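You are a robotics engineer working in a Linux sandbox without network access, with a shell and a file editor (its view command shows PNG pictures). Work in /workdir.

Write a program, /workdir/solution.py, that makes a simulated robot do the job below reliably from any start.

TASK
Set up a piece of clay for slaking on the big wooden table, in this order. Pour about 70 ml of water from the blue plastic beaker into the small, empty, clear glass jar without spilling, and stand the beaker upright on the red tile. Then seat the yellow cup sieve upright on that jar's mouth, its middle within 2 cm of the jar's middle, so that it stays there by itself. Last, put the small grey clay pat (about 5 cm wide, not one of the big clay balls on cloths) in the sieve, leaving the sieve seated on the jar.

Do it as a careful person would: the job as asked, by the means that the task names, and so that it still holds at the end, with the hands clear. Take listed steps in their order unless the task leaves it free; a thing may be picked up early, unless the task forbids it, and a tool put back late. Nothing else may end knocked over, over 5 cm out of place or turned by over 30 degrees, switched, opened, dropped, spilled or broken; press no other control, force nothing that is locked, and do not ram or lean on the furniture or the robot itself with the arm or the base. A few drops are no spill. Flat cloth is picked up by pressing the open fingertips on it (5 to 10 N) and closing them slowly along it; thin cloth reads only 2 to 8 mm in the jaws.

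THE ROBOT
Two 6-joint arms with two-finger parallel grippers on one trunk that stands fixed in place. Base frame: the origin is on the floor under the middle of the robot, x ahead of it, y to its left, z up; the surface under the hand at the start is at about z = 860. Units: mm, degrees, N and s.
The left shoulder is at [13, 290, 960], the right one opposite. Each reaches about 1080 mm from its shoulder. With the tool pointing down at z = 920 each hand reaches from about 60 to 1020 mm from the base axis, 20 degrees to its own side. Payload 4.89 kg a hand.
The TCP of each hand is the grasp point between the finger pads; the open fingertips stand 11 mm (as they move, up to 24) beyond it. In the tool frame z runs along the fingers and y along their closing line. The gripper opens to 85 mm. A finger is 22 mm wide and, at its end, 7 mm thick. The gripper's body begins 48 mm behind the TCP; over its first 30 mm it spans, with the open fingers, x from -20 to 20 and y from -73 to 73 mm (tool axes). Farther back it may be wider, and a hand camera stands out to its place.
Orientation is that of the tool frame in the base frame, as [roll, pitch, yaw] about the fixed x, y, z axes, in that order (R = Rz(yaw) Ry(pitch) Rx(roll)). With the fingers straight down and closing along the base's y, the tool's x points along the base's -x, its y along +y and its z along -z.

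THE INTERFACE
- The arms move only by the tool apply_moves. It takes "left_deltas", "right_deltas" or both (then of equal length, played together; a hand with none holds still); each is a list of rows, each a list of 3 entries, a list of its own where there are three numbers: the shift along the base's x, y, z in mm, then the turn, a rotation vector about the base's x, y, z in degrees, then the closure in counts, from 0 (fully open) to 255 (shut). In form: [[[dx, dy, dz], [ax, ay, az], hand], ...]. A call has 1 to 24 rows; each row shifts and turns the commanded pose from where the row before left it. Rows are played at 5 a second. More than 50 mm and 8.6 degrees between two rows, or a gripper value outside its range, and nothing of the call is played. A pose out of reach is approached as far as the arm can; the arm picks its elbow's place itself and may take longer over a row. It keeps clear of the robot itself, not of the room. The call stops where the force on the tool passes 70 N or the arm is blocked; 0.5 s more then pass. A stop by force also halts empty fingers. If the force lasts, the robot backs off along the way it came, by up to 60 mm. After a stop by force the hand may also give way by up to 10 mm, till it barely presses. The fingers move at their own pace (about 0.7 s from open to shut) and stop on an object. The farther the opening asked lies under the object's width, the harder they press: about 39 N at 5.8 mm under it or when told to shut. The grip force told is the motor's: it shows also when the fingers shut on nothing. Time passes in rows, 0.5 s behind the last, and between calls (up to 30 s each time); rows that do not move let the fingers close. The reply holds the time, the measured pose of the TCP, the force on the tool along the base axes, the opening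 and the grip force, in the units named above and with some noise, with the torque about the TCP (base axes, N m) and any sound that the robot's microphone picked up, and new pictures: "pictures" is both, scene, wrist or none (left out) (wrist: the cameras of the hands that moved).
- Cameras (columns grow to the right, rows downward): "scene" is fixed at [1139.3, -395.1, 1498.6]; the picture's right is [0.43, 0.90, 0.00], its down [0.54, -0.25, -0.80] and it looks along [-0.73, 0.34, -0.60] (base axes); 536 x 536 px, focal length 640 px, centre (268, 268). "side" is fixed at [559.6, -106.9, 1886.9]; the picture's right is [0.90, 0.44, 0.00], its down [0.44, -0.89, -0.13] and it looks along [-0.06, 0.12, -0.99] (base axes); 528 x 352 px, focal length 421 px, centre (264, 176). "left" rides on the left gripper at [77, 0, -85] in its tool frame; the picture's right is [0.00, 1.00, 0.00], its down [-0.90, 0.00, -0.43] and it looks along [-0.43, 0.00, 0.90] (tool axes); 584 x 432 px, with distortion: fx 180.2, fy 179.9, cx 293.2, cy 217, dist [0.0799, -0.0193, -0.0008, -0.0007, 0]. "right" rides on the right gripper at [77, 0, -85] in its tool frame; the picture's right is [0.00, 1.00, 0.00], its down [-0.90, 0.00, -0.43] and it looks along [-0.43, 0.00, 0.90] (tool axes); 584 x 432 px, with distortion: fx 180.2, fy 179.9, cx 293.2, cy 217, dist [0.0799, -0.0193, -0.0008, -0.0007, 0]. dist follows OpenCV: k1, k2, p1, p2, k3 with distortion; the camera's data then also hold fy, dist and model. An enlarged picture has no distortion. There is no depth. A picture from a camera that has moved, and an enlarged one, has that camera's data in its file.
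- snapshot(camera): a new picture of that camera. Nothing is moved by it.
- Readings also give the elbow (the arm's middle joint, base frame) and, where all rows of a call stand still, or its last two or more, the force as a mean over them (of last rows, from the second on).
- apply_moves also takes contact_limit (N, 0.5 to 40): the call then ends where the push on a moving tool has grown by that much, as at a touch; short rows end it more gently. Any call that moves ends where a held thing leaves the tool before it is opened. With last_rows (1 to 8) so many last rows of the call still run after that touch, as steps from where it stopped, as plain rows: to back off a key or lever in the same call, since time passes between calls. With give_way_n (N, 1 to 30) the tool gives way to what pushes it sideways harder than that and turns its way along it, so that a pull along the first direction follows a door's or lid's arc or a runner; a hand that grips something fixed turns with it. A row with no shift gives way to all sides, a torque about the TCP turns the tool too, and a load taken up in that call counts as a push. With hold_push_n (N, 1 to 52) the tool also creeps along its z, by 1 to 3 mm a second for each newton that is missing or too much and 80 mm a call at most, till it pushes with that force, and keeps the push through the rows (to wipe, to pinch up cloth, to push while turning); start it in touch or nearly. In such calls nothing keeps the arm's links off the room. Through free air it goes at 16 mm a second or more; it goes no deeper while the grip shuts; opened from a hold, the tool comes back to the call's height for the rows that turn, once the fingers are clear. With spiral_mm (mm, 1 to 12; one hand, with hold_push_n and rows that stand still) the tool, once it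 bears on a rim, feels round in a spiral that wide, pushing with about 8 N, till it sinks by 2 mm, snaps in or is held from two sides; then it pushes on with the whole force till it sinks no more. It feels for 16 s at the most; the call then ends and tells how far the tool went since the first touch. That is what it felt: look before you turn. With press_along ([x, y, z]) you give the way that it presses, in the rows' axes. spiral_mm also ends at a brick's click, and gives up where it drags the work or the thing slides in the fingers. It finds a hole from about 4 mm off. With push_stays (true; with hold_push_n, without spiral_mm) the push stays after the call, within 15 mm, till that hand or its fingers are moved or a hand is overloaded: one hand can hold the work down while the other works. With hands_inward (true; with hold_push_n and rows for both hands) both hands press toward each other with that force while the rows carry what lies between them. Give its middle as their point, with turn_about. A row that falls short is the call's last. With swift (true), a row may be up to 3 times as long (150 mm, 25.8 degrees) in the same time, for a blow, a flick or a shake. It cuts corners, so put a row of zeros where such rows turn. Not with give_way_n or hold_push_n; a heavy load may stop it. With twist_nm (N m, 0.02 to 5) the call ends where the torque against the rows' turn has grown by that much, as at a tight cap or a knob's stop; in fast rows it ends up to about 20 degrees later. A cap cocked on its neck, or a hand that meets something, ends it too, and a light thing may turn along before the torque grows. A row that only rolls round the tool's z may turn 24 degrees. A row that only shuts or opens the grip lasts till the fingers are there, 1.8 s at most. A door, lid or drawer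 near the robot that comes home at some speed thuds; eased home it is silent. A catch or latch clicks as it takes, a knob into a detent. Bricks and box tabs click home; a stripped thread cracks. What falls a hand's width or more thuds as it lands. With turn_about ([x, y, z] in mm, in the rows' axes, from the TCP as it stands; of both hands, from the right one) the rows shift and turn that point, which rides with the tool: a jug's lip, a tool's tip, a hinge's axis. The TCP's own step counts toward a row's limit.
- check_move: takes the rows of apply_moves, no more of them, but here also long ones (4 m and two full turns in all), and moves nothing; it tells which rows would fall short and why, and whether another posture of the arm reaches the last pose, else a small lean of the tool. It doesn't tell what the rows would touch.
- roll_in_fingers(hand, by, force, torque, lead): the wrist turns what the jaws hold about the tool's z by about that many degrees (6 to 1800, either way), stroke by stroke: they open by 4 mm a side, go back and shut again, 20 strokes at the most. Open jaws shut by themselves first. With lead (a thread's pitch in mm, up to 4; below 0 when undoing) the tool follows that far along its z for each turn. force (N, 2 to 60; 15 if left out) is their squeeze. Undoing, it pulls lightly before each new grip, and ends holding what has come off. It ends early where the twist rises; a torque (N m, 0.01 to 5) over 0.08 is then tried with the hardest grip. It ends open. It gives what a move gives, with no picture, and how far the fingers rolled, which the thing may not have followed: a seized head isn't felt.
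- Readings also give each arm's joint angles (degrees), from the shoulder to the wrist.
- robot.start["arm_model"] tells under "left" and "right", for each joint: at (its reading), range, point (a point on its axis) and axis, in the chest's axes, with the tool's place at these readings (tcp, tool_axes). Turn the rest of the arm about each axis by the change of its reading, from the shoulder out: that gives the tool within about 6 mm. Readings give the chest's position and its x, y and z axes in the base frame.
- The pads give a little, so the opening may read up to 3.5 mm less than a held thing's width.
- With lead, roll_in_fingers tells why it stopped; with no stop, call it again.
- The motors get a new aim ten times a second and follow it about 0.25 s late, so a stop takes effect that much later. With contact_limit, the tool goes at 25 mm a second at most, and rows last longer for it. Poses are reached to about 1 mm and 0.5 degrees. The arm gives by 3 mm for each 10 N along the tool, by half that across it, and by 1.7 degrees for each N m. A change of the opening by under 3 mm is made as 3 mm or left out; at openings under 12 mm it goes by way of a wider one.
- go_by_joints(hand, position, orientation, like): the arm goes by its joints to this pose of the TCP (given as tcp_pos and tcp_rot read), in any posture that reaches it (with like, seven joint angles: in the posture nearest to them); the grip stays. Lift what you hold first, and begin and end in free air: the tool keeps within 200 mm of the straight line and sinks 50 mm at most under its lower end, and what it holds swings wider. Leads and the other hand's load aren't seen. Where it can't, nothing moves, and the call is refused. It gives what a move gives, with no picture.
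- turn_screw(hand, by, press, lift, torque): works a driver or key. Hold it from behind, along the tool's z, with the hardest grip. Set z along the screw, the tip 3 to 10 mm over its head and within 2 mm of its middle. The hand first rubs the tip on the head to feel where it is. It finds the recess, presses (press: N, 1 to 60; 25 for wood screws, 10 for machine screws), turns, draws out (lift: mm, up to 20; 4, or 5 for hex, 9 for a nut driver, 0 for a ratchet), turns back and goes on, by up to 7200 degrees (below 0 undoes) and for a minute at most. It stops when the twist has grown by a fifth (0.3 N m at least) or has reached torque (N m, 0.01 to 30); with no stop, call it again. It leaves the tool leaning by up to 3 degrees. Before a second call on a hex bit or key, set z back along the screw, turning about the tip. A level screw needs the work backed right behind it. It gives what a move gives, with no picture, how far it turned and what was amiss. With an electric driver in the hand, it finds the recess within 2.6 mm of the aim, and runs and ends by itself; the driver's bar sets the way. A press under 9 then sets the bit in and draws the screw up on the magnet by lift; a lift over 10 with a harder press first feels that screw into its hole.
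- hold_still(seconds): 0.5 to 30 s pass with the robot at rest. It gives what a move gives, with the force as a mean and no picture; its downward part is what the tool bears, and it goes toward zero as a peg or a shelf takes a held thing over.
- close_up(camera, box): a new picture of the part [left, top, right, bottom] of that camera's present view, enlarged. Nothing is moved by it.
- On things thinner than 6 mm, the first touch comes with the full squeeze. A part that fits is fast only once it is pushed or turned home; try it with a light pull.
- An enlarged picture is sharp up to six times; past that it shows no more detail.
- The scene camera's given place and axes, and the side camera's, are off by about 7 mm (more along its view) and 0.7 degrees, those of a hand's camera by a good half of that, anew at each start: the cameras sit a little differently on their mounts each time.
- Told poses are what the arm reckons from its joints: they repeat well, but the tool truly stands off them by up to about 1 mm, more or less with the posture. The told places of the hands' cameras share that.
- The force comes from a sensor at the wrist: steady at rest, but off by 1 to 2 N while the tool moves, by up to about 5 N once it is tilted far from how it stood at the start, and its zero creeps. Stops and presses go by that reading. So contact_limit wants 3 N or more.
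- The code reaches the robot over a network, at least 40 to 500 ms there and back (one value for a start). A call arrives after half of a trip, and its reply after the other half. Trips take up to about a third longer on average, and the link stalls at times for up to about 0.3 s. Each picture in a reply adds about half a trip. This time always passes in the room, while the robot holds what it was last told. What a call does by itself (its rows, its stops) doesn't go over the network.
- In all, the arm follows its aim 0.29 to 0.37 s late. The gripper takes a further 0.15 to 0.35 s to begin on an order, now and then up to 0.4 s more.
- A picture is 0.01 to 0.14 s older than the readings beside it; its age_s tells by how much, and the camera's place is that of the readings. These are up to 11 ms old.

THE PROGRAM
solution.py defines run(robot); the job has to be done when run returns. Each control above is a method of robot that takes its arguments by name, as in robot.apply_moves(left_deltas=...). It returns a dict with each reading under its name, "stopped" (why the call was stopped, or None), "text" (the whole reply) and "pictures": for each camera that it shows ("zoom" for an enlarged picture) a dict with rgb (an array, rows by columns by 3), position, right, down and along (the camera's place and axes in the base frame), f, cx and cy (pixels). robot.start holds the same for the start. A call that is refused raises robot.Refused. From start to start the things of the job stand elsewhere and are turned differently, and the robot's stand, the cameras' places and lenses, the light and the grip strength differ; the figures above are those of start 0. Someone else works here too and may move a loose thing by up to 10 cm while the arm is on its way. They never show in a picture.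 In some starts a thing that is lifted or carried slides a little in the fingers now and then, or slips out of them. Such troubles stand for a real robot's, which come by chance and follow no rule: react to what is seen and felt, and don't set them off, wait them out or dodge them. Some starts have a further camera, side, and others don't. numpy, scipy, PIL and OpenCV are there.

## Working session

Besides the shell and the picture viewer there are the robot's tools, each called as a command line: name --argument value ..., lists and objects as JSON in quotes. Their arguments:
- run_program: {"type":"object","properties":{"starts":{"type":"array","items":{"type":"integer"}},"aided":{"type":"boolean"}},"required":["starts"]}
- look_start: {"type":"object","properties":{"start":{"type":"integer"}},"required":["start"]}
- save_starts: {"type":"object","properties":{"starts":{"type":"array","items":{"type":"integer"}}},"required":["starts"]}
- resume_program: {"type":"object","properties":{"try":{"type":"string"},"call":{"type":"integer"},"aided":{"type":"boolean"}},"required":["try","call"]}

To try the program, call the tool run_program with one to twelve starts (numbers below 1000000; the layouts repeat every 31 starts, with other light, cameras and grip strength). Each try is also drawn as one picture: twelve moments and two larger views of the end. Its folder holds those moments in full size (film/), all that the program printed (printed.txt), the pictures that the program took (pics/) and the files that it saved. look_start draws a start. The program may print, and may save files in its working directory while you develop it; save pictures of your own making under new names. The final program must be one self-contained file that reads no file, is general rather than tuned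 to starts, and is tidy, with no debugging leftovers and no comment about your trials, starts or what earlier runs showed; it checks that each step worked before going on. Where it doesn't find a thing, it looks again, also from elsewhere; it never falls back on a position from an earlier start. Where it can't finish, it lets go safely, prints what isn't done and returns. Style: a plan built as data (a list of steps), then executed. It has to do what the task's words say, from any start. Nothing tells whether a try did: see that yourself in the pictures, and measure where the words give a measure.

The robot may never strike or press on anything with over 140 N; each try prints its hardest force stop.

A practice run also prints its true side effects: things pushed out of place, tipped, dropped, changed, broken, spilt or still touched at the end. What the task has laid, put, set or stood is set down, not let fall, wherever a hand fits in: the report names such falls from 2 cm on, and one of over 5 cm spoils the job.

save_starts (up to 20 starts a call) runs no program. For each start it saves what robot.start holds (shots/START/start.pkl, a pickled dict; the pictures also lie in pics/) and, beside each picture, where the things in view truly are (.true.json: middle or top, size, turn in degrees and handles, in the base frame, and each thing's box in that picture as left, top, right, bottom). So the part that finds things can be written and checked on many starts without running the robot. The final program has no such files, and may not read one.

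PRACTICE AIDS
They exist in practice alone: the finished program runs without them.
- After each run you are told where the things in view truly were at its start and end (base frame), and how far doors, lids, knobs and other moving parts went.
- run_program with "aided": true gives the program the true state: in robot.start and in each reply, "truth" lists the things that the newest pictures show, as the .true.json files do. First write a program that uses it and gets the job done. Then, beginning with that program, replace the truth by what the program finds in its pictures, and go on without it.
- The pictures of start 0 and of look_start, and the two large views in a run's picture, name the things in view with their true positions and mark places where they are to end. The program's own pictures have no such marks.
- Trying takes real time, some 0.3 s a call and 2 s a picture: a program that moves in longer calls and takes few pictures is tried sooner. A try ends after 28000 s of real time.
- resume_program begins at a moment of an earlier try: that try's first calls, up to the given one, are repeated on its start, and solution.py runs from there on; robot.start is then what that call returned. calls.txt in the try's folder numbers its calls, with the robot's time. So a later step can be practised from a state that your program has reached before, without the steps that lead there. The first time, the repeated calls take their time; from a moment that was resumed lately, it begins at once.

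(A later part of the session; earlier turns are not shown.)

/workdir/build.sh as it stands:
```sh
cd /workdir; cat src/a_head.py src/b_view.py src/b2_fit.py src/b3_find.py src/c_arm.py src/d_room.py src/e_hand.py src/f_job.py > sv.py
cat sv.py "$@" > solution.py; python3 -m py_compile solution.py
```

View /workdir/runs/013_start6/film.png

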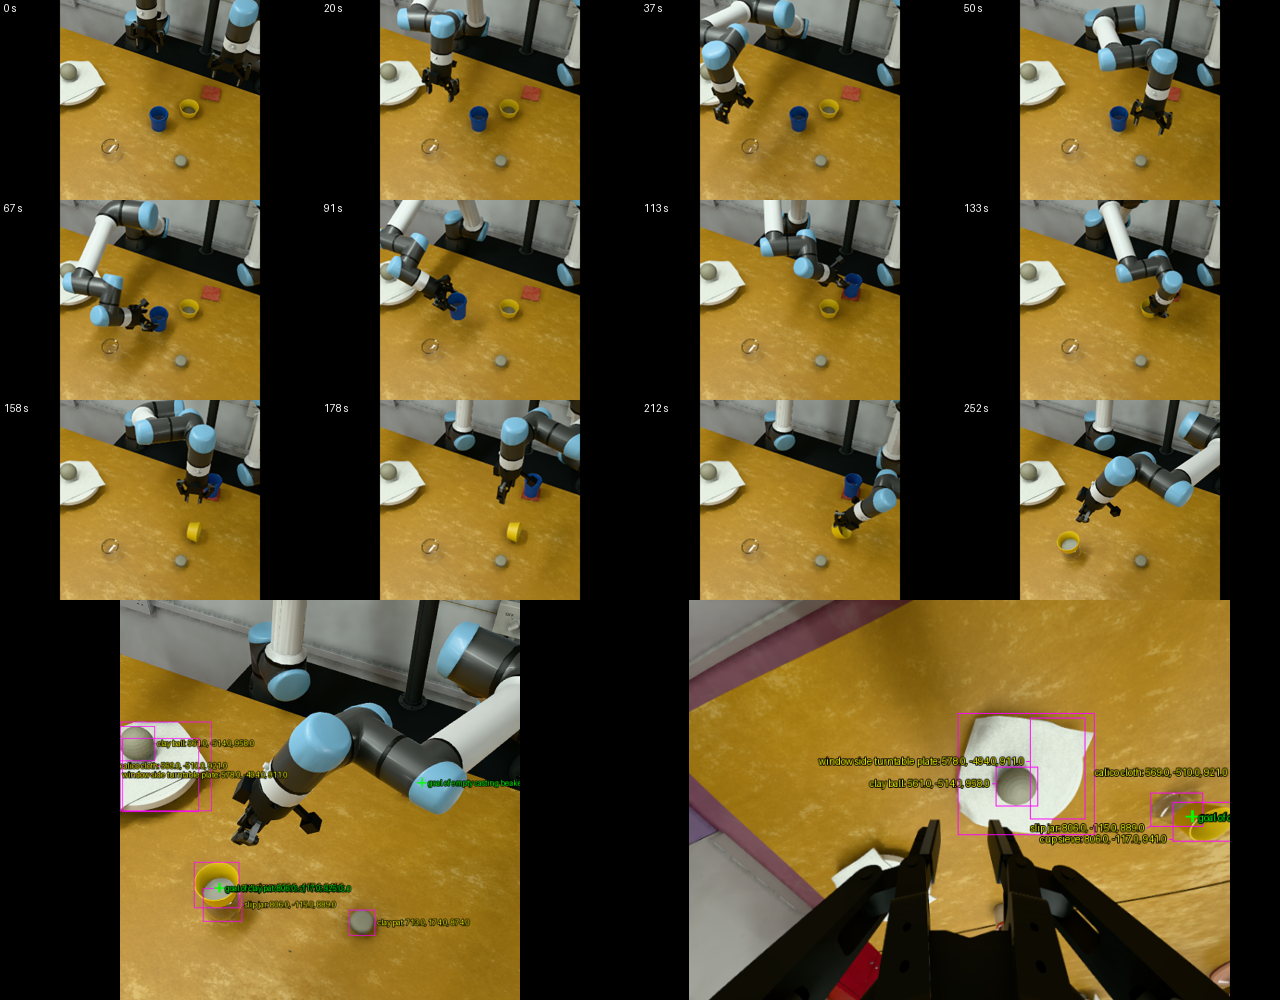

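```bash
cd /workdir && sh build.sh src/x_dev.py && timeout 100 python3 t_plan.py 2 11 | cut -c1-200
```

```text
2  16s rows 523 . . j0.7 j0.6 . . t0.0 . . j0.4 . [160 z126/126 t15 g30] s0.5 !Done, with about 70 ml in the jar.!
11  16s rows 642 . . j0.7 j0.6 . . t0.0 . . j0.4 !put the pat in the sieve: the right arm has no room for the move! . [189 z126/126 t0 g30] s0.6 !Done, with about 70 ml in the jar.!
```

run_program --starts '[8,9,10,11,12,13,14,22]' --aided true

```text
start 8: the program ran to its end; ended at 243 s after 174 calls; force stops 0; side effects: none; picture: runs/014_start8/film.png
truly, at the start (base frame, mm): empty casting beaker middle [509.0, -148.0, 910.0], turned 137.0 degrees; slip jar middle [806.0, -15.0, 889.0], turned 180.0 degrees; glazed tile middle [322.0, 194.0, 864.0], turned 63.0 degrees; cup sieve middle [450.0, 200.0, 883.0], turned 180.0 degrees; clay pat middle [437.0, 19.0, 874.0], turned -147.0 degrees; clay ball middle [561.0, -414.0, 958.0]; window side turntable plate middle [578.0, -394.0, 911.0], turned to 0.0 degrees (shut 0.0, open 360.0); calico cloth middle [569.0, -410.0, 921.0], its own corners [[753.0, -359.0, 911.0], [518.0, -231.0, 915.0], [406.0, -452.0, 882.0], [622.0, -566.0, 876.0]], 100% lying open
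truly, at the end (base frame, mm): empty casting beaker middle [322.0, 194.0, 919.0], turned 47.0 degrees; slip jar middle [806.0, -15.0, 889.0], turned 180.0 degrees; glazed tile middle [322.0, 194.0, 864.0], turned 63.0 degrees; cup sieve middle [803.0, -15.0, 941.0], turned -56.0 degrees; clay pat middle [809.0, -12.0, 936.0], turned -116.0 degrees; paint palette middle [370.0, 600.0, 867.0], turned -156.0 degrees; bisque bowl middle [350.0, 750.0, 891.0], turned 160.0 degrees
truly, parts that move: window side turntable plate turns from 0 (shut) to 360 (open) degrees: 0 at the start, 0 to 0 on the way, 0 at the end
[174] Done, with about 73 ml in the jar.
[174] real 875 cpu 30

start 9: the program ran to its end; ended at 289 s after 175 calls; force stops 0; side effects: none; picture: runs/014_start9/film.png
truly, at the start (base frame, mm): empty casting beaker middle [545.0, -104.0, 910.0], turned -132.0 degrees; slip jar middle [806.0, -15.0, 889.0], turned 180.0 degrees; glazed tile middle [394.0, -123.0, 864.0], turned -62.0 degrees; cup sieve middle [450.0, 200.0, 883.0], turned 180.0 degrees; clay pat middle [582.0, 43.0, 874.0], turned 55.0 degrees; clay ball middle [561.0, -414.0, 958.0]; window side turntable plate middle [578.0, -394.0, 911.0], turned to 0.0 degrees (shut 0.0, open 360.0); calico cloth middle [570.0, -410.0, 921.0], its own corners [[753.0, -359.0, 911.0], [518.0, -231.0, 915.0], [406.0, -452.0, 882.0], [622.0, -566.0, 876.0]], 100% lying open; window side turntable middle [578.0, -394.0, 879.0], turned -180.0 degrees
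truly, at the end (base frame, mm): empty casting beaker middle [394.0, -123.0, 919.0], turned 3.0 degrees; slip jar middle [806.0, -15.0, 889.0], turned 180.0 degrees; glazed tile middle [394.0, -123.0, 864.0], turned -62.0 degrees; cup sieve middle [806.0, -16.0, 941.0], turned 129.0 degrees; clay pat middle [800.0, -13.0, 936.0], turned 51.0 degrees; paint palette middle [370.0, 600.0, 867.0], turned -156.0 degrees; bisque bowl middle [350.0, 750.0, 891.0], turned 160.0 degrees; clay ball middle [561.0, -414.0, 958.0]; window side turntable plate middle [578.0, -394.0, 911.0], turned to 0.0 degrees (shut 0.0, open 360.0); calico cloth middle [570.0, -410.0, 921.0], its own corners [[753.0, -359.0, 911.0], [518.0, -231.0, 915.0], [406.0, -452.0, 882.0], [622.0, -566.0, 876.0]], 100% lying open
truly, parts that move: window side turntable plate turns from 0 (shut) to 360 (open) degrees: 0 at the start, 0 to 0 on the way, 0 at the end
[175] Done, with about 80 ml in the jar.
[175] real 1036 cpu 30

start 10: the program ran to its end; ended at 365 s after 238 calls; force stops 0; side effects: none; picture: runs/014_start10/film.png
truly, at the start (base frame, mm): empty casting beaker middle [367.0, -173.0, 910.0], turned 110.0 degrees; slip jar middle [806.0, -15.0, 889.0], turned 180.0 degrees; glazed tile middle [396.0, -45.0, 864.0], turned -45.0 degrees; cup sieve middle [450.0, 200.0, 883.0], turned 180.0 degrees; clay pat middle [602.0, 77.0, 874.0], turned 86.0 degrees; clay ball middle [561.0, -414.0, 958.0]; window side turntable plate middle [578.0, -394.0, 911.0], turned to 0.0 degrees (shut 0.0, open 360.0); calico cloth middle [569.0, -410.0, 921.0], its own corners [[753.0, -359.0, 911.0], [518.0, -231.0, 915.0], [406.0, -452.0, 882.0], [622.0, -566.0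, 876.0]], 100% lying open
truly, at the end (base frame, mm): empty casting beaker middle [396.0, -45.0, 919.0], turned -178.0 degrees; slip jar middle [806.0, -15.0, 889.0], turned 180.0 degrees; glazed tile middle [396.0, -45.0, 864.0], turned -45.0 degrees; cup sieve middle [806.0, -14.0, 941.0], turned 22.0 degrees; clay pat middle [808.0, -8.0, 936.0], turned -140.0 degrees; paint palette middle [370.0, 600.0, 867.0], turned -156.0 degrees; bisque bowl middle [350.0, 750.0, 891.0], turned 160.0 degrees
truly, parts that move: window side turntable plate turns from 0 (shut) to 360 (open) degrees: 0 at the start, 0 to 0 on the way, 0 at the end
[61] Could not yet pour 70 ml into the jar: the beaker has slid in the fingers
[147] MOVED sieve [450. 200. 860.   0.] -> [416. 239. 860.   0.] tcp [502.1, 185.3, 944.5]
[238] Done, with about 73 ml in the jar.
[238] real 1219 cpu 46

start 11: the program ran to its end; ended at 355 s after 213 calls; force stops 0; side effects: slip jar was pushed out of place; picture: runs/014_start11/film.png
truly, at the start (base frame, mm): empty casting beaker middle [607.0, -214.0, 910.0], turned -128.0 degrees; slip jar middle [806.0, -115.0, 889.0], turned 180.0 degrees; glazed tile middle [259.0, -170.0, 864.0], turned -34.0 degrees; cup sieve middle [450.0, 100.0, 883.0], turned 180.0 degrees; clay pat middle [843.0, -28.0, 874.0], turned 148.0 degrees; clay ball middle [561.0, -514.0, 958.0]; calico cloth middle [570.0, -510.0, 921.0], its own corners [[753.0, -459.0, 911.0], [518.0, -331.0, 915.0], [406.0, -552.0, 882.0], [622.0, -666.0, 876.0]], 100% lying open; window side turntable plate middle [578.0, -494.0, 911.0], turned to 0.0 degrees (shut 0.0, open 360.0); window side turntable middle [578.0, -494.0, 879.0], turned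 -180.0 degrees
truly, at the end (base frame, mm): empty casting beaker middle [259.0, -170.0, 919.0], turned -173.0 degrees; slip jar middle [867.0, -160.0, 889.0], turned -179.0 degrees; glazed tile middle [259.0, -170.0, 864.0], turned -34.0 degrees; cup sieve middle [864.0, -162.0, 941.0], turned -157.0 degrees; clay pat middle [864.0, -160.0, 936.0], turned -167.0 degrees; bisque bowl middle [350.0, 650.0, 891.0], turned 160.0 degrees; paint palette middle [370.0, 500.0, 867.0], turned -156.0 degrees; paint brush middle [370.0, 760.0, 864.0], turned -171.0 degrees; underglaze pen middle [370.0, 785.0, 864.0], turned 179.0 degrees
truly, parts that move: window side turntable plate turns from 0 (shut) to 360 (open) degrees: 0 at the start, 0 to 0 on the way, 0 at the end
[118] MOVED jar [ 806. -115.  860.    0.] -> [ 867. -160.  860.    0.] tcp [768.0, -98.4, 981.8]
[121] Could not yet seat the sieve on the jar: the sieve has slid in the fingers
[213] Done, with about 74 ml in the jar.
[213] real 1217 cpu 37

start 12: the program ran to its end; ended at 296 s after 174 calls; force stops 0; side effects: none; picture: runs/014_start12/film.png
truly, at the start (base frame, mm): empty casting beaker middle [511.0, -224.0, 910.0], turned -137.0 degrees; slip jar middle [806.0, -115.0, 889.0], turned 180.0 degrees; glazed tile middle [251.0, -142.0, 864.0], turned 172.0 degrees; cup sieve middle [450.0, 100.0, 883.0], turned 180.0 degrees; clay pat middle [582.0, 209.0, 874.0], turned 166.0 degrees; clay ball middle [561.0, -514.0, 958.0]; window side turntable plate middle [578.0, -494.0, 911.0], turned to 0.0 degrees (shut 0.0, open 360.0); calico cloth middle [569.0, -510.0, 921.0], its own corners [[753.0, -459.0, 911.0], [518.0, -331.0, 915.0], [406.0, -552.0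, 882.0], [622.0, -666.0, 876.0]], 100% lying open; window side turntable middle [578.0, -494.0, 879.0], turned 180.0 degrees
truly, at the end (base frame, mm): empty casting beaker middle [251.0, -141.0, 919.0], turned 178.0 degrees; slip jar middle [806.0, -115.0, 889.0], turned 180.0 degrees; glazed tile middle [251.0, -142.0, 864.0], turned 172.0 degrees; cup sieve middle [805.0, -116.0, 941.0], turned -54.0 degrees; clay pat middle [805.0, -118.0, 936.0], turned 161.0 degrees; bisque bowl middle [350.0, 650.0, 891.0], turned 160.0 degrees; paint palette middle [370.0, 500.0, 867.0], turned -156.0 degrees; paint brush middle [370.0, 760.0, 864.0], turned -171.0 degrees; underglaze pen middle [370.0, 785.0, 864.0], turned 179.0 degrees
truly, parts that move: window side turntable plate turns from 0 (shut) to 360 (open) degrees: 0 at the start, 0 to 0 on the way, 0 at the end
[174] Done, with about 77 ml in the jar.
[174] real 1043 cpu 30

start 13: the program ran to its end; ended at 324 s after 176 calls; force stops 0; side effects: none; picture: runs/014_start13/film.png
truly, at the start (base frame, mm): empty casting beaker middle [345.0, -202.0, 910.0], turned 75.0 degrees; slip jar middle [806.0, -115.0, 889.0], turned 180.0 degrees; glazed tile middle [304.0, 124.0, 864.0], turned 163.0 degrees; cup sieve middle [450.0, 100.0, 883.0], turned 180.0 degrees; clay pat middle [810.0, 25.0, 874.0], turned 100.0 degrees; paint palette middle [370.0, 500.0, 867.0], turned -156.0 degrees
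truly, at the end (base frame, mm): empty casting beaker middle [304.0, 124.0, 919.0], turned 120.0 degrees; slip jar middle [806.0, -115.0, 889.0], turned 180.0 degrees; glazed tile middle [304.0, 124.0, 864.0], turned 163.0 degrees; cup sieve middle [805.0, -115.0, 941.0], turned 36.0 degrees; clay pat middle [805.0, -118.0, 936.0], turned 145.0 degrees; bisque bowl middle [350.0, 650.0, 891.0], turned 160.0 degrees; paint palette middle [370.0, 500.0, 867.0], turned -156.0 degrees; paint brush middle [370.0, 760.0, 864.0], turned -171.0 degrees; underglaze pen middle [370.0, 785.0, 864.0], turned 179.0 degrees
truly, parts that move: window side turntable plate turns from 0 (shut) to 360 (open) degrees: 0 at the start, 0 to 0 on the way, 0 at the end
[176] Done, with about 78 ml in the jar.
[176] real 1091 cpu 30

start 14: the program ran to its end; ended at 329 s after 191 calls; force stops 0; side effects: none; picture: runs/014_start14/film.png
truly, at the start (base frame, mm): empty casting beaker middle [306.0, 44.0, 910.0], turned 169.0 degrees; slip jar middle [806.0, -115.0, 889.0], turned 180.0 degrees; glazed tile middle [327.0, 178.0, 864.0], turned 139.0 degrees; cup sieve middle [450.0, 100.0, 883.0], turned 180.0 degrees; clay pat middle [653.0, -173.0, 874.0], turned 146.0 degrees; clay ball middle [561.0, -514.0, 958.0]
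truly, at the end (base frame, mm): empty casting beaker middle [327.0, 178.0, 919.0], turned -94.0 degrees; slip jar middle [806.0, -115.0, 889.0], turned 180.0 degrees; glazed tile middle [327.0, 178.0, 864.0], turned 139.0 degrees; cup sieve middle [806.0, -117.0, 941.0], turned -141.0 degrees; clay pat middle [801.0, -123.0, 936.0], turned 152.0 degrees; bisque bowl middle [350.0, 650.0, 891.0], turned 160.0 degrees; paint palette middle [370.0, 500.0, 867.0], turned -156.0 degrees; paint brush middle [370.0, 760.0, 864.0], turned -171.0 degrees; underglaze pen middle [370.0, 785.0, 864.0], turned 179.0 degrees
truly, parts that move: window side turntable plate turns from 0 (shut) to 360 (open) degrees: 0 at the start, 0 to 0 on the way, 0 at the end
[105] MOVED sieve [450. 100. 860.   0.] -> [453.  28. 860.   0.] tcp [463.7, 46.8, 944.7]
[191] Done, with about 77 ml in the jar.
[191] real 1098 cpu 35

start 22: the program ran to its end; ended at 291 s after 176 calls; force stops 0; side effects: none; picture: runs/014_start22/film.png
truly, at the start (base frame, mm): empty casting beaker middle [312.0, 48.0, 910.0], turned 112.0 degrees; slip jar middle [806.0, -65.0, 889.0], turned 180.0 degrees; glazed tile middle [563.0, -31.0, 864.0], turned -108.0 degrees; cup sieve middle [450.0, 150.0, 883.0], turned 180.0 degrees; clay pat middle [724.0, 63.0, 874.0], turned -114.0 degrees; clay ball middle [561.0, -464.0, 958.0]
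truly, at the end (base frame, mm): empty casting beaker middle [562.0, -31.0, 919.0], turned -75.0 degrees; slip jar middle [806.0, -65.0, 889.0], turned 180.0 degrees; glazed tile middle [563.0, -31.0, 864.0], turned -108.0 degrees; cup sieve middle [805.0, -65.0, 941.0], turned -158.0 degrees; clay pat middle [799.0, -62.0, 936.0], turned -92.0 degrees; bisque bowl middle [350.0, 700.0, 891.0], turned 160.0 degrees; paint palette middle [370.0, 550.0, 867.0], turned -156.0 degrees; paint brush middle [370.0, 810.0, 864.0], turned -171.0 degrees; underglaze pen middle [370.0, 835.0, 864.0], turned 179.0 degrees
truly, parts that move: window side turntable plate turns from 0 (shut) to 360 (open) degrees: 0 at the start, 0 to 0 on the way, 0 at the end
[176] Done, with about 73 ml in the jar.
[176] real 987 cpu 31
```

```bash
cd /workdir; ls; ls runs; wc -l src/*.py; cat build.sh; cat runs/014_start11/trace.txt | head -150
```

```text
__pycache__
build.sh
cal_test.py
dev.py
edit.py
lib0.py
mont.py
pics
runs
shots
solution.py
src
src_v1
start0
sv.py
t_coarse.py
t_fit.py
t_lie.py
t_neg.py
t_plan.py
t_reach.py
t_show.py
t_tile.py
tab.py
v
003_start1
004_start1
005_start1
006_start1
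007_start0
008_start0
009_start0
010_start2
010_start3
010_start4
010_start5
010_start6
010_start7
011_start4
012_start3
012_start4
012_start5
012_start6
013_start6
014_start10
014_start11
014_start12
014_start13
014_start14
014_start22
014_start8
014_start9
   64 src/a_head.py
   74 src/b2_fit.py
  179 src/b3_find.py
  100 src/b_view.py
  106 src/c_arm.py
   42 src/d_room.py
  186 src/e_hand.py
  425 src/f_job.py
   92 src/x_dev.py
   70 src/x_exp1.py
   38 src/x_exp2.py
   13 src/x_exp3.py
   14 src/x_main1.py
    7 src/x_nopour.py
   12 src/x_resume.py
    6 src/x_t.py
 1428 total
cd /workdir; cat src/a_head.py src/b_view.py src/b2_fit.py src/b3_find.py src/c_arm.py src/d_room.py src/e_hand.py src/f_job.py > sv.py
cat sv.py "$@" > solution.py; python3 -m py_compile solution.py
 > sweep [] [0 t0 real 0]
   mount [-2.1  -3.23  5.22  0.27 -0.22 -0.3 ] 1117
 > search ['beaker'] [16 t30 real 90]
   choose right 90 gap 152 [ 608. -249. 1180.   90.    0.    0.]
   [20 t38] beaker stand share 1.00 at [ 607. -214.  860.    0.    0.] guess-off [ 1. -0.  0.] ERR [-0.  0. -0.] tilt 0.0
 > search ['jar'] [20 t38 real 115]
   choose right 90 gap 124 [ 806. -151. 1138.   90.    0.    0.]
   [24 t45] jar stand share 0.96 at [ 805.5 -115.   860.     0.    -0. ] guess-off [ 0. -1.  0.] ERR [-0.5  0.  -0. ] tilt 0.0
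 > search ['sieve'] [24 t45 real 134]
   choose right 90 gap 154 [ 456.   63. 1126.   90.    0.    0.]
   [28 t53] sieve stand share 0.95 at [450.2 100.2 860.   -0.    0. ] guess-off [ 6. -2. -0.] ERR [0.2 0.2 0. ] tilt 0.0
 > search ['pat'] [28 t53 real 157]
   choose right 165 gap 47 [ 828.  -22. 1110.  165.    0.   15.]
   [32 t60] pat stand share 0.76 at [843.1 -27.8 860.   -0.    0. ] guess-off [ 7. -0. -0.] ERR [0.1 0.2 0. ] tilt 0.0
 > search ['tile'] [32 t60 real 178]
   choose right 165 gap 49 [ 296. -179. 1089.  165.    0.    0.]
   [36 t68] tile stand share 1.00 at [ 259.  -170.2  860.     0.     0. ] guess-off [3. 0. 0.] ERR [-0.  -0.2  0. ] tilt 0.0
 > take ['beaker'] [36 t68 real 200]
   choose right (165, (0, (-8, 0, 64), 0, 0, -50)) gap 67 [ 689. -236.  988.  165.   -0.  -50.]
   grip 85.0 -> 85.2 0.1 [ 0.7 -1.2 -1.8]
   [41 t75] beaker stand share 0.95 at [ 606.6 -214.   860.     0.    -0. ] guess-off [0. 0. 0.] ERR [-0.4 -0.  -0. ] tilt 0.0
   [45 t80] beaker stand share 1.00 at [ 606.8 -214.3  860.     0.    -0. ] guess-off [-0.  0.  0.] ERR [-0.2 -0.3 -0. ] tilt 0.0
   feel left 1.0 force [ 1.5 -1.4 -1.5] pose [ 614.  -215.5  924.1  165.     0.1  -50. ]
   grip 0.0 -> 76.5 31.5 [ 1.4 -1.5 -1.3]
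   [52 t91] GAUGE [ 607.7 -214.7  881.4   -0.1   -0.3] share 1.00 water 110.6 moved-in-hand [-0.1  1.  -0.2 -0.1 -0.3] truth [ 608. -215.  881.    0.]
 > tip_out [40.6] [52 t91 real 266]
 > find ['jar'] [52 t91 real 266]
   choose right 105.00000000000001 gap 37 [ 641. -210.  947.  105.   -0.  -50.]
   [52] carry 28 mm, median foot 22 max 22, turn -60, gap 37
   [56 t98] jar stand share 0.79 at [ 805.7 -115.   860.    -0.     0. ] guess-off [-0.  0.  0.] ERR [-0.3  0.  -0. ] tilt 0.0
   choose right (100, 0) gap 70 [ 825. -230.  947.  100.   -0.  -50.]
   [56] carry 186 mm, median foot 22 max 22, turn -5, gap 30
   [60 t105] GAUGE [ 824.1 -222.1  882.1   -0.3    0.2] share 1.00 water 111.0 moved-in-hand [-0.1 -0.1 -0.1 -0.1  0. ] truth [ 824. -222.  882.    0.]
 > check_place ['jar'] [60 t105 real 322]
   shown [0.7]
   [63 t108] jar stand share 0.65 at [ 805.9 -116.   860.    -0.     0. ] guess-off [-0.  1.  0.] ERR [-0.1 -1.  -0. ] tilt 0.0
   [67 t113] GAUGE [ 823.5 -211.8  928.5  -49.1   -9. ] share 0.99 water None moved-in-hand [-0.1 -0.  -0.4 -0.   0. ] truth [ 817. -174.  889.   49.]
 > check_place ['jar'] [67 t113 real 360]
   shown [0.61]
   [70 t115] jar stand share 0.68 at [ 805.5 -115.1  860.    -0.     0. ] guess-off [ 0. -1.  0.] ERR [-0.5 -0.1 -0. ] tilt 0.0
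   [77 t129] GAUGE [ 825.4 -221.8  882.5   -0.1   -0.1] share 1.00 water 40.9 moved-in-hand [0.1 0.1 0.2 0.2 0.2] truth [ 825. -222.  882.    0.]
 > rests_on ['beaker', 'tile'] [77 t129 real 496]
 < rests_on False
 > take ['beaker'] [77 t129 real 496]
   [80 t132] GAUGE [ 825.4 -221.8  882.5   -0.1   -0.1] share 1.00 water 39.9 moved-in-hand [ 0.  0. -0.  0. -0.] truth [ 825. -222.  883.    0.]
 > find ['tile'] [80 t132 real 509]
   choose right 119.99999999999999 gap 36 [ 479. -170.  947.  120.   -0.  -50.]
   [80] carry 354 mm, median foot 22 max 22, turn 20, gap 34
   [84 t141] tile stand share 0.78 at [ 258.3 -169.4  860.     0.     0. ] guess-off [ 1. -1.  0.] ERR [-0.7  0.6  0. ] tilt 0.0
 > set_down ['tile'] [84 t141 real 547]
   choose right (120, 0) gap 35 [ 263. -178.  956.  120.   -0.  -50.]
   [84] carry 228 mm, median foot 31 max 31, turn -0, gap 30
   [88 t148] GAUGE [ 259.2 -169.7  892.1   -0.    -0.3] share 0.98 water 36.7 moved-in-hand [ 0.2 -0.   0.4  0.1 -0.3] truth [ 259. -170.  891.    0.]
 > check_place ['tile'] [88 t148 real 573]
   shown [0.]
   feel left 0.4 force [ 0.1 -1.8 -1.9] pose [ 263.  -177.3  938.6  120.1   -0.1  -50.1]
   [91] stopped: stopped in row 8 (right hand): the force on the tool changed by as much as was asked; the  [262.9, -177.2, 933.7]
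   feel left 6.4 force [-0.1 -1.9 -0.9] pose [ 262.9 -177.2  933.7  119.7    0.3  -50.1]
   grip 85.0 -> 85.2 0.0 [ 0.2 -1.9 -1.1]
 > rests_on ['beaker', 'tile'] [93 t161 real 609]
   choose right 120 gap 125 [ 276. -201. 1189.  120.    0.    0.]
   [97 t166] beaker stand share 1.00 at [ 259.  -170.4  869.     0.     0. ] guess-off [-0.  0.  0.] ERR [-0.  -0.4 -0. ] tilt 0.0
 < rests_on True
 > rests_on ['sieve', 'jar'] [97 t166 real 627]
 < rests_on False
 > take ['sieve'] [97 t166 real 627]
   choose right (120, (0, (0, 43, 41), 0, -13.2, 0)) gap 36 [393.  67. 998. 120. -13.  -0.]
   grip 36.0 -> 36.0 0.1 [-1.1 -0.1  0.3]
   [102 t175] sieve stand share 1.00 at [448.9 100.  860.   -0.    0. ] guess-off [1. 0. 0.] ERR [-1.1  0.  -0. ] tilt 0.0
   [106 t180] sieve stand share 0.80 at [448.7  99.9 860.   -0.    0. ] guess-off [0. 0. 0.] ERR [-1.3 -0.1 -0. ] tilt 0.0
   feel left 1.0 force [-1.3  0.   0.3] pose [411.9  79.  901.7 119.9 -13.2   0. ]
   grip 0.0 -> 2.8 26.5 [-1.3  0.   0.5]
   [113 t190] sieve loose share 0.79 at [445.5 101.7 879.8  -0.6  -1.2] guess-off [ 3. -2.  0.] ERR [ 0.5 -0.3 -0.2] tilt 2.0
 > find ['jar'] [113 t190 real 708]
   choose right 59.99999999999999 gap 60 [641. -20. 925.  60. -12.  -1.]
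   [113] carry 255 mm, median foot 22 max 22, turn -60, gap 54
   [117 t198] jar stand share 0.55 at [ 806.  -115.1  860.     0.     0. ] guess-off [-0. -0.  0.] ERR [-0.  -0.1 -0. ] tilt 0.0
 > set_down ['jar'] [117 t198 real 743]
   choose right (60, 0) gap 53 [768. -98. 983.  60. -12.  -1.]
   [117] carry 207 mm, median foot 80 max 80, turn -0, gap 30
!!! MOVED jar [ 806. -115.  860.    0.] -> [ 867. -160.  860.    0.] tcp [768.0, -98.4, 981.8]
   [121 t205] sieve loose share 0.30 at [ 808.2 -104.3  945.4    3.6    2.2] guess-off [ -3. -11.  -6.] ERR [-2.8 10.7 30.4] tilt 1.0
!!! Could not yet seat the sieve on the jar: the sieve has slid in the fingers
 > recover [] [121 t205 real 774]
   [125 t210] sieve loose share 0.36 at [ 808.6 -106.   938.9    2.9    2.5] guess-off [-3. -9.  0.] ERR [-2.4  9.  23.9] tilt 1.0
 > set_down [] [125 t210 real 791]
   choose right (60, 0) gap 38 [ 648. -158.  925.   60.  -12.   -1.]
   [125] carry 238 mm, median foot 102 max 102, turn 0, gap 29
   [128] stopped: stopped in row 4 (right hand): the force on the tool changed by as much as was asked; the  [647.5, -158.3, 925.3]
   feel left 17.7 force [-1.   0.6  1.9] pose [ 647.5 -158.3  925.3   60.2  -12.7   -1.3]
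   grip 29.2 -> 28.8 0.0 [-1.1  0.6  0.8]
 > rests_on ['sieve', 'jar'] [130 t224 real 844]
 < rests_on False
 > take ['sieve'] [130 t224 real 844]
   choose right (60, (0, (0, 43, 41), 0, -13.2, 0)) gap 36 [ 628. -142.  998.   60.  -13.   -0.]
   grip 36.0 -> 36.0 0.1 [-0.9  0.   0.8]
   [135 t230] sieve stand share 1.00 at [ 690.4 -174.2  860.     0.     0. ] guess-off [-5. -1.  0.] ERR [-0.6  0.8 -0. ] tilt 0.0
   [139 t235] sieve stand share 0.88 at [ 690.9 -174.2  860.     0.     0. ] guess-off [-1.  0.  0.] ERR [-0.1  0.8 -0. ] tilt 0.0
   feel left 0.5 force [-1.   0.4  0.9] pose [ 653.5 -153.2  900.9   60.2  -13.     0. ]
   grip 0.0 -> 2.8 26.0 [-1.1  0.1  0.9]
   [146 t245] sieve loose share 0.71 at [ 689.9 -174.3  881.3   -1.5   -1.8] guess-off [ 1. -0.  1.] ERR [ 0.9 -0.3 -0.7] tilt 2.0
 > find ['jar'] [146 t245 real 938]
   choose right 75.0 gap 44 [ 646. -115.  926.   75.  -11.   -0.]
   [146] carry 41 mm, median foot 22 max 22, turn 15, gap 43
   [150 t252] jar stand share 0.20 at [ 791.1 -115.5  860.    -0.    -0. ] guess-off [14.  0.  0.] ERR [-75.9  44.5  -0. ] tilt 0.0
   [151 t252] jar stand share 0.33 at [ 866.7 -159.   860.     0.     0. ] guess-off [ 1. -0.  0.] ERR [-0.3  1.  -0. ] tilt 0.0
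   choose right 135.0 gap 40 [ 726. -254.  926.  135.  -11.   -0.]
   [151] carry 174 mm, median foot 22 max 22, turn 60, gap 37
   [155 t259] jar stand share 0.12 at [ 812.1 -116.8  860.    -0.     0. ] guess-off [-7.  2. -0.] ERR [-54.9  43.2  -0. ] tilt 0.0
   [156 t259] jar stand share 0.57 at [ 866.4 -160.   860.    -0.     0. ] guess-off [-1. -1.  0.] ERR [-0.6 -0.  -0. ] tilt 0.0
 > set_down ['jar'] [156 t259 real 993]
   choose right (135, 0) gap 86 [ 838. -189.  984.  135.  -11.   -0.]
   [156] carry 188 mm, median foot 80 max 80, turn 0, gap 30
   [160 t266] sieve loose share 0.72 at [ 866.8 -159.8  937.8    0.2    1.9] guess-off [-0. -0.  2.] ERR [-0.2  0.2 -1.2] tilt 1.0
 > check_place ['jar'] [160 t266 real 1013]
   shown [0.39]
   [163 t269] jar stand share 0.47 at [ 866.4 -160.   860.    -0.     0. ] guess-off [ 0. -0.  0.] ERR [-0.6  0.  -0. ] tilt 0.0
   feel left 0.5 force [-0.7  0.1  0.3] pose [ 835.5 -188.7  967.8  134.9  -12.2    1.8]
   [166] stopped: stopped in row 11 (right hand): the force on the tool changed by as much as was asked; the [835.7, -188.8, 961.1]
   feel left 4.2 force [-1.5  0.1  1.6] pose [ 835.7 -188.8  961.1  134.8  -12.3    1.3]
   grip 28.8 -> 28.8 0.0 [-1.1  0.3  0.8]
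 > rests_on ['sieve', 'jar'] [168 t283 real 1046]
   choose right 150 gap 121 [ 846. -148. 1186.  150.   -0.   15.]
   [172 t287] sieve stand share 1.00 at [ 865.  -160.3  918.     0.     0. ] guess-off [1. 0. 0.] ERR [-1.  -0.3 -0. ] tilt 0.0
 < rests_on True
 > rests_on ['pat', 'sieve'] [172 t287 real 1057]
 < rests_on False
 > take ['pat'] [172 t287 real 1057]
   choose right (150, (7.333333333333333, (0, 0, 14), 15, 0, 22)) gap 33 [806.  -6. 981. 150.   0.  22.]
   grip 80.0 -> 80.0 0.0 [-1.6  0.7  0.7]
   [177 t295] pat stand share 0.64 at [842.4 -28.  860.   -0.    0. ] guess-off [ 1.  0. -0.] ERR [-0.6 -0.   0. ] tilt 0.0
   [181 t300] pat stand share 0.63 at [842.1 -28.  860.   -0.    0. ] guess-off [ 0. -0. -0.] ERR [-0.9 -0.   0. ] tilt 0.0
   feel left 0.5 force [-1.9  1.   1.1] pose [837.3 -25.7 887.9 149.6  -0.3  22.1]
   grip 0.0 -> 52.8 31.6 [-1.8  0.8  1.2]
 > find ['sieve'] [187 t311 real 1110]
   choose right 195.0 gap 55 [ 770.    4. 1000.  195.   -0.   22.]
   [187] carry 164 mm, median foot 22 max 112, turn 45, gap 35
   [191 t317] sieve stand share 0.82 at [ 863.7 -159.6  918.     0.     0. ] guess-off [ 1. -1.  0.] ERR [-2.3  0.4 -0. ] tilt 0.0
 > set_down ['sieve'] [191 t317 real 1131]
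   choose right (195, 0) gap 107 [ 860. -162. 1014.  195.   -0.   22.]
   [191] carry 203 mm, median foot 126 max 126, turn 0, gap 30
 > check_place ['sieve'] [194 t325 real 1149]
   shown [0.61]
   [197 t326] sieve stand share 0.68 at [ 864.5 -161.   918.    -0.     0. ] guess-off [0. 1. 0.] ERR [-1.5 -1.  -0. ] tilt 0.0
   feel left 0.6 force [-1.4  0.6 -0.4] pose [ 859.6 -162.3  976.   195.4   -0.4   22.5]
   grip 57.8 -> 56.8 0.1 [-0.9  0.6  1.5]
 > rests_on ['pat', 'sieve'] [201 t339 real 1184]
   choose right 195 gap 128 [ 842. -167. 1186.  195.    0.   15.]
   [205 t343] sieve stand share 1.00 at [ 863.2 -163.1  918.    -0.     0. ] guess-off [1. 2. 0.] ERR [-0.8 -1.1 -0. ] tilt 0.0
   pat share 0.76
```

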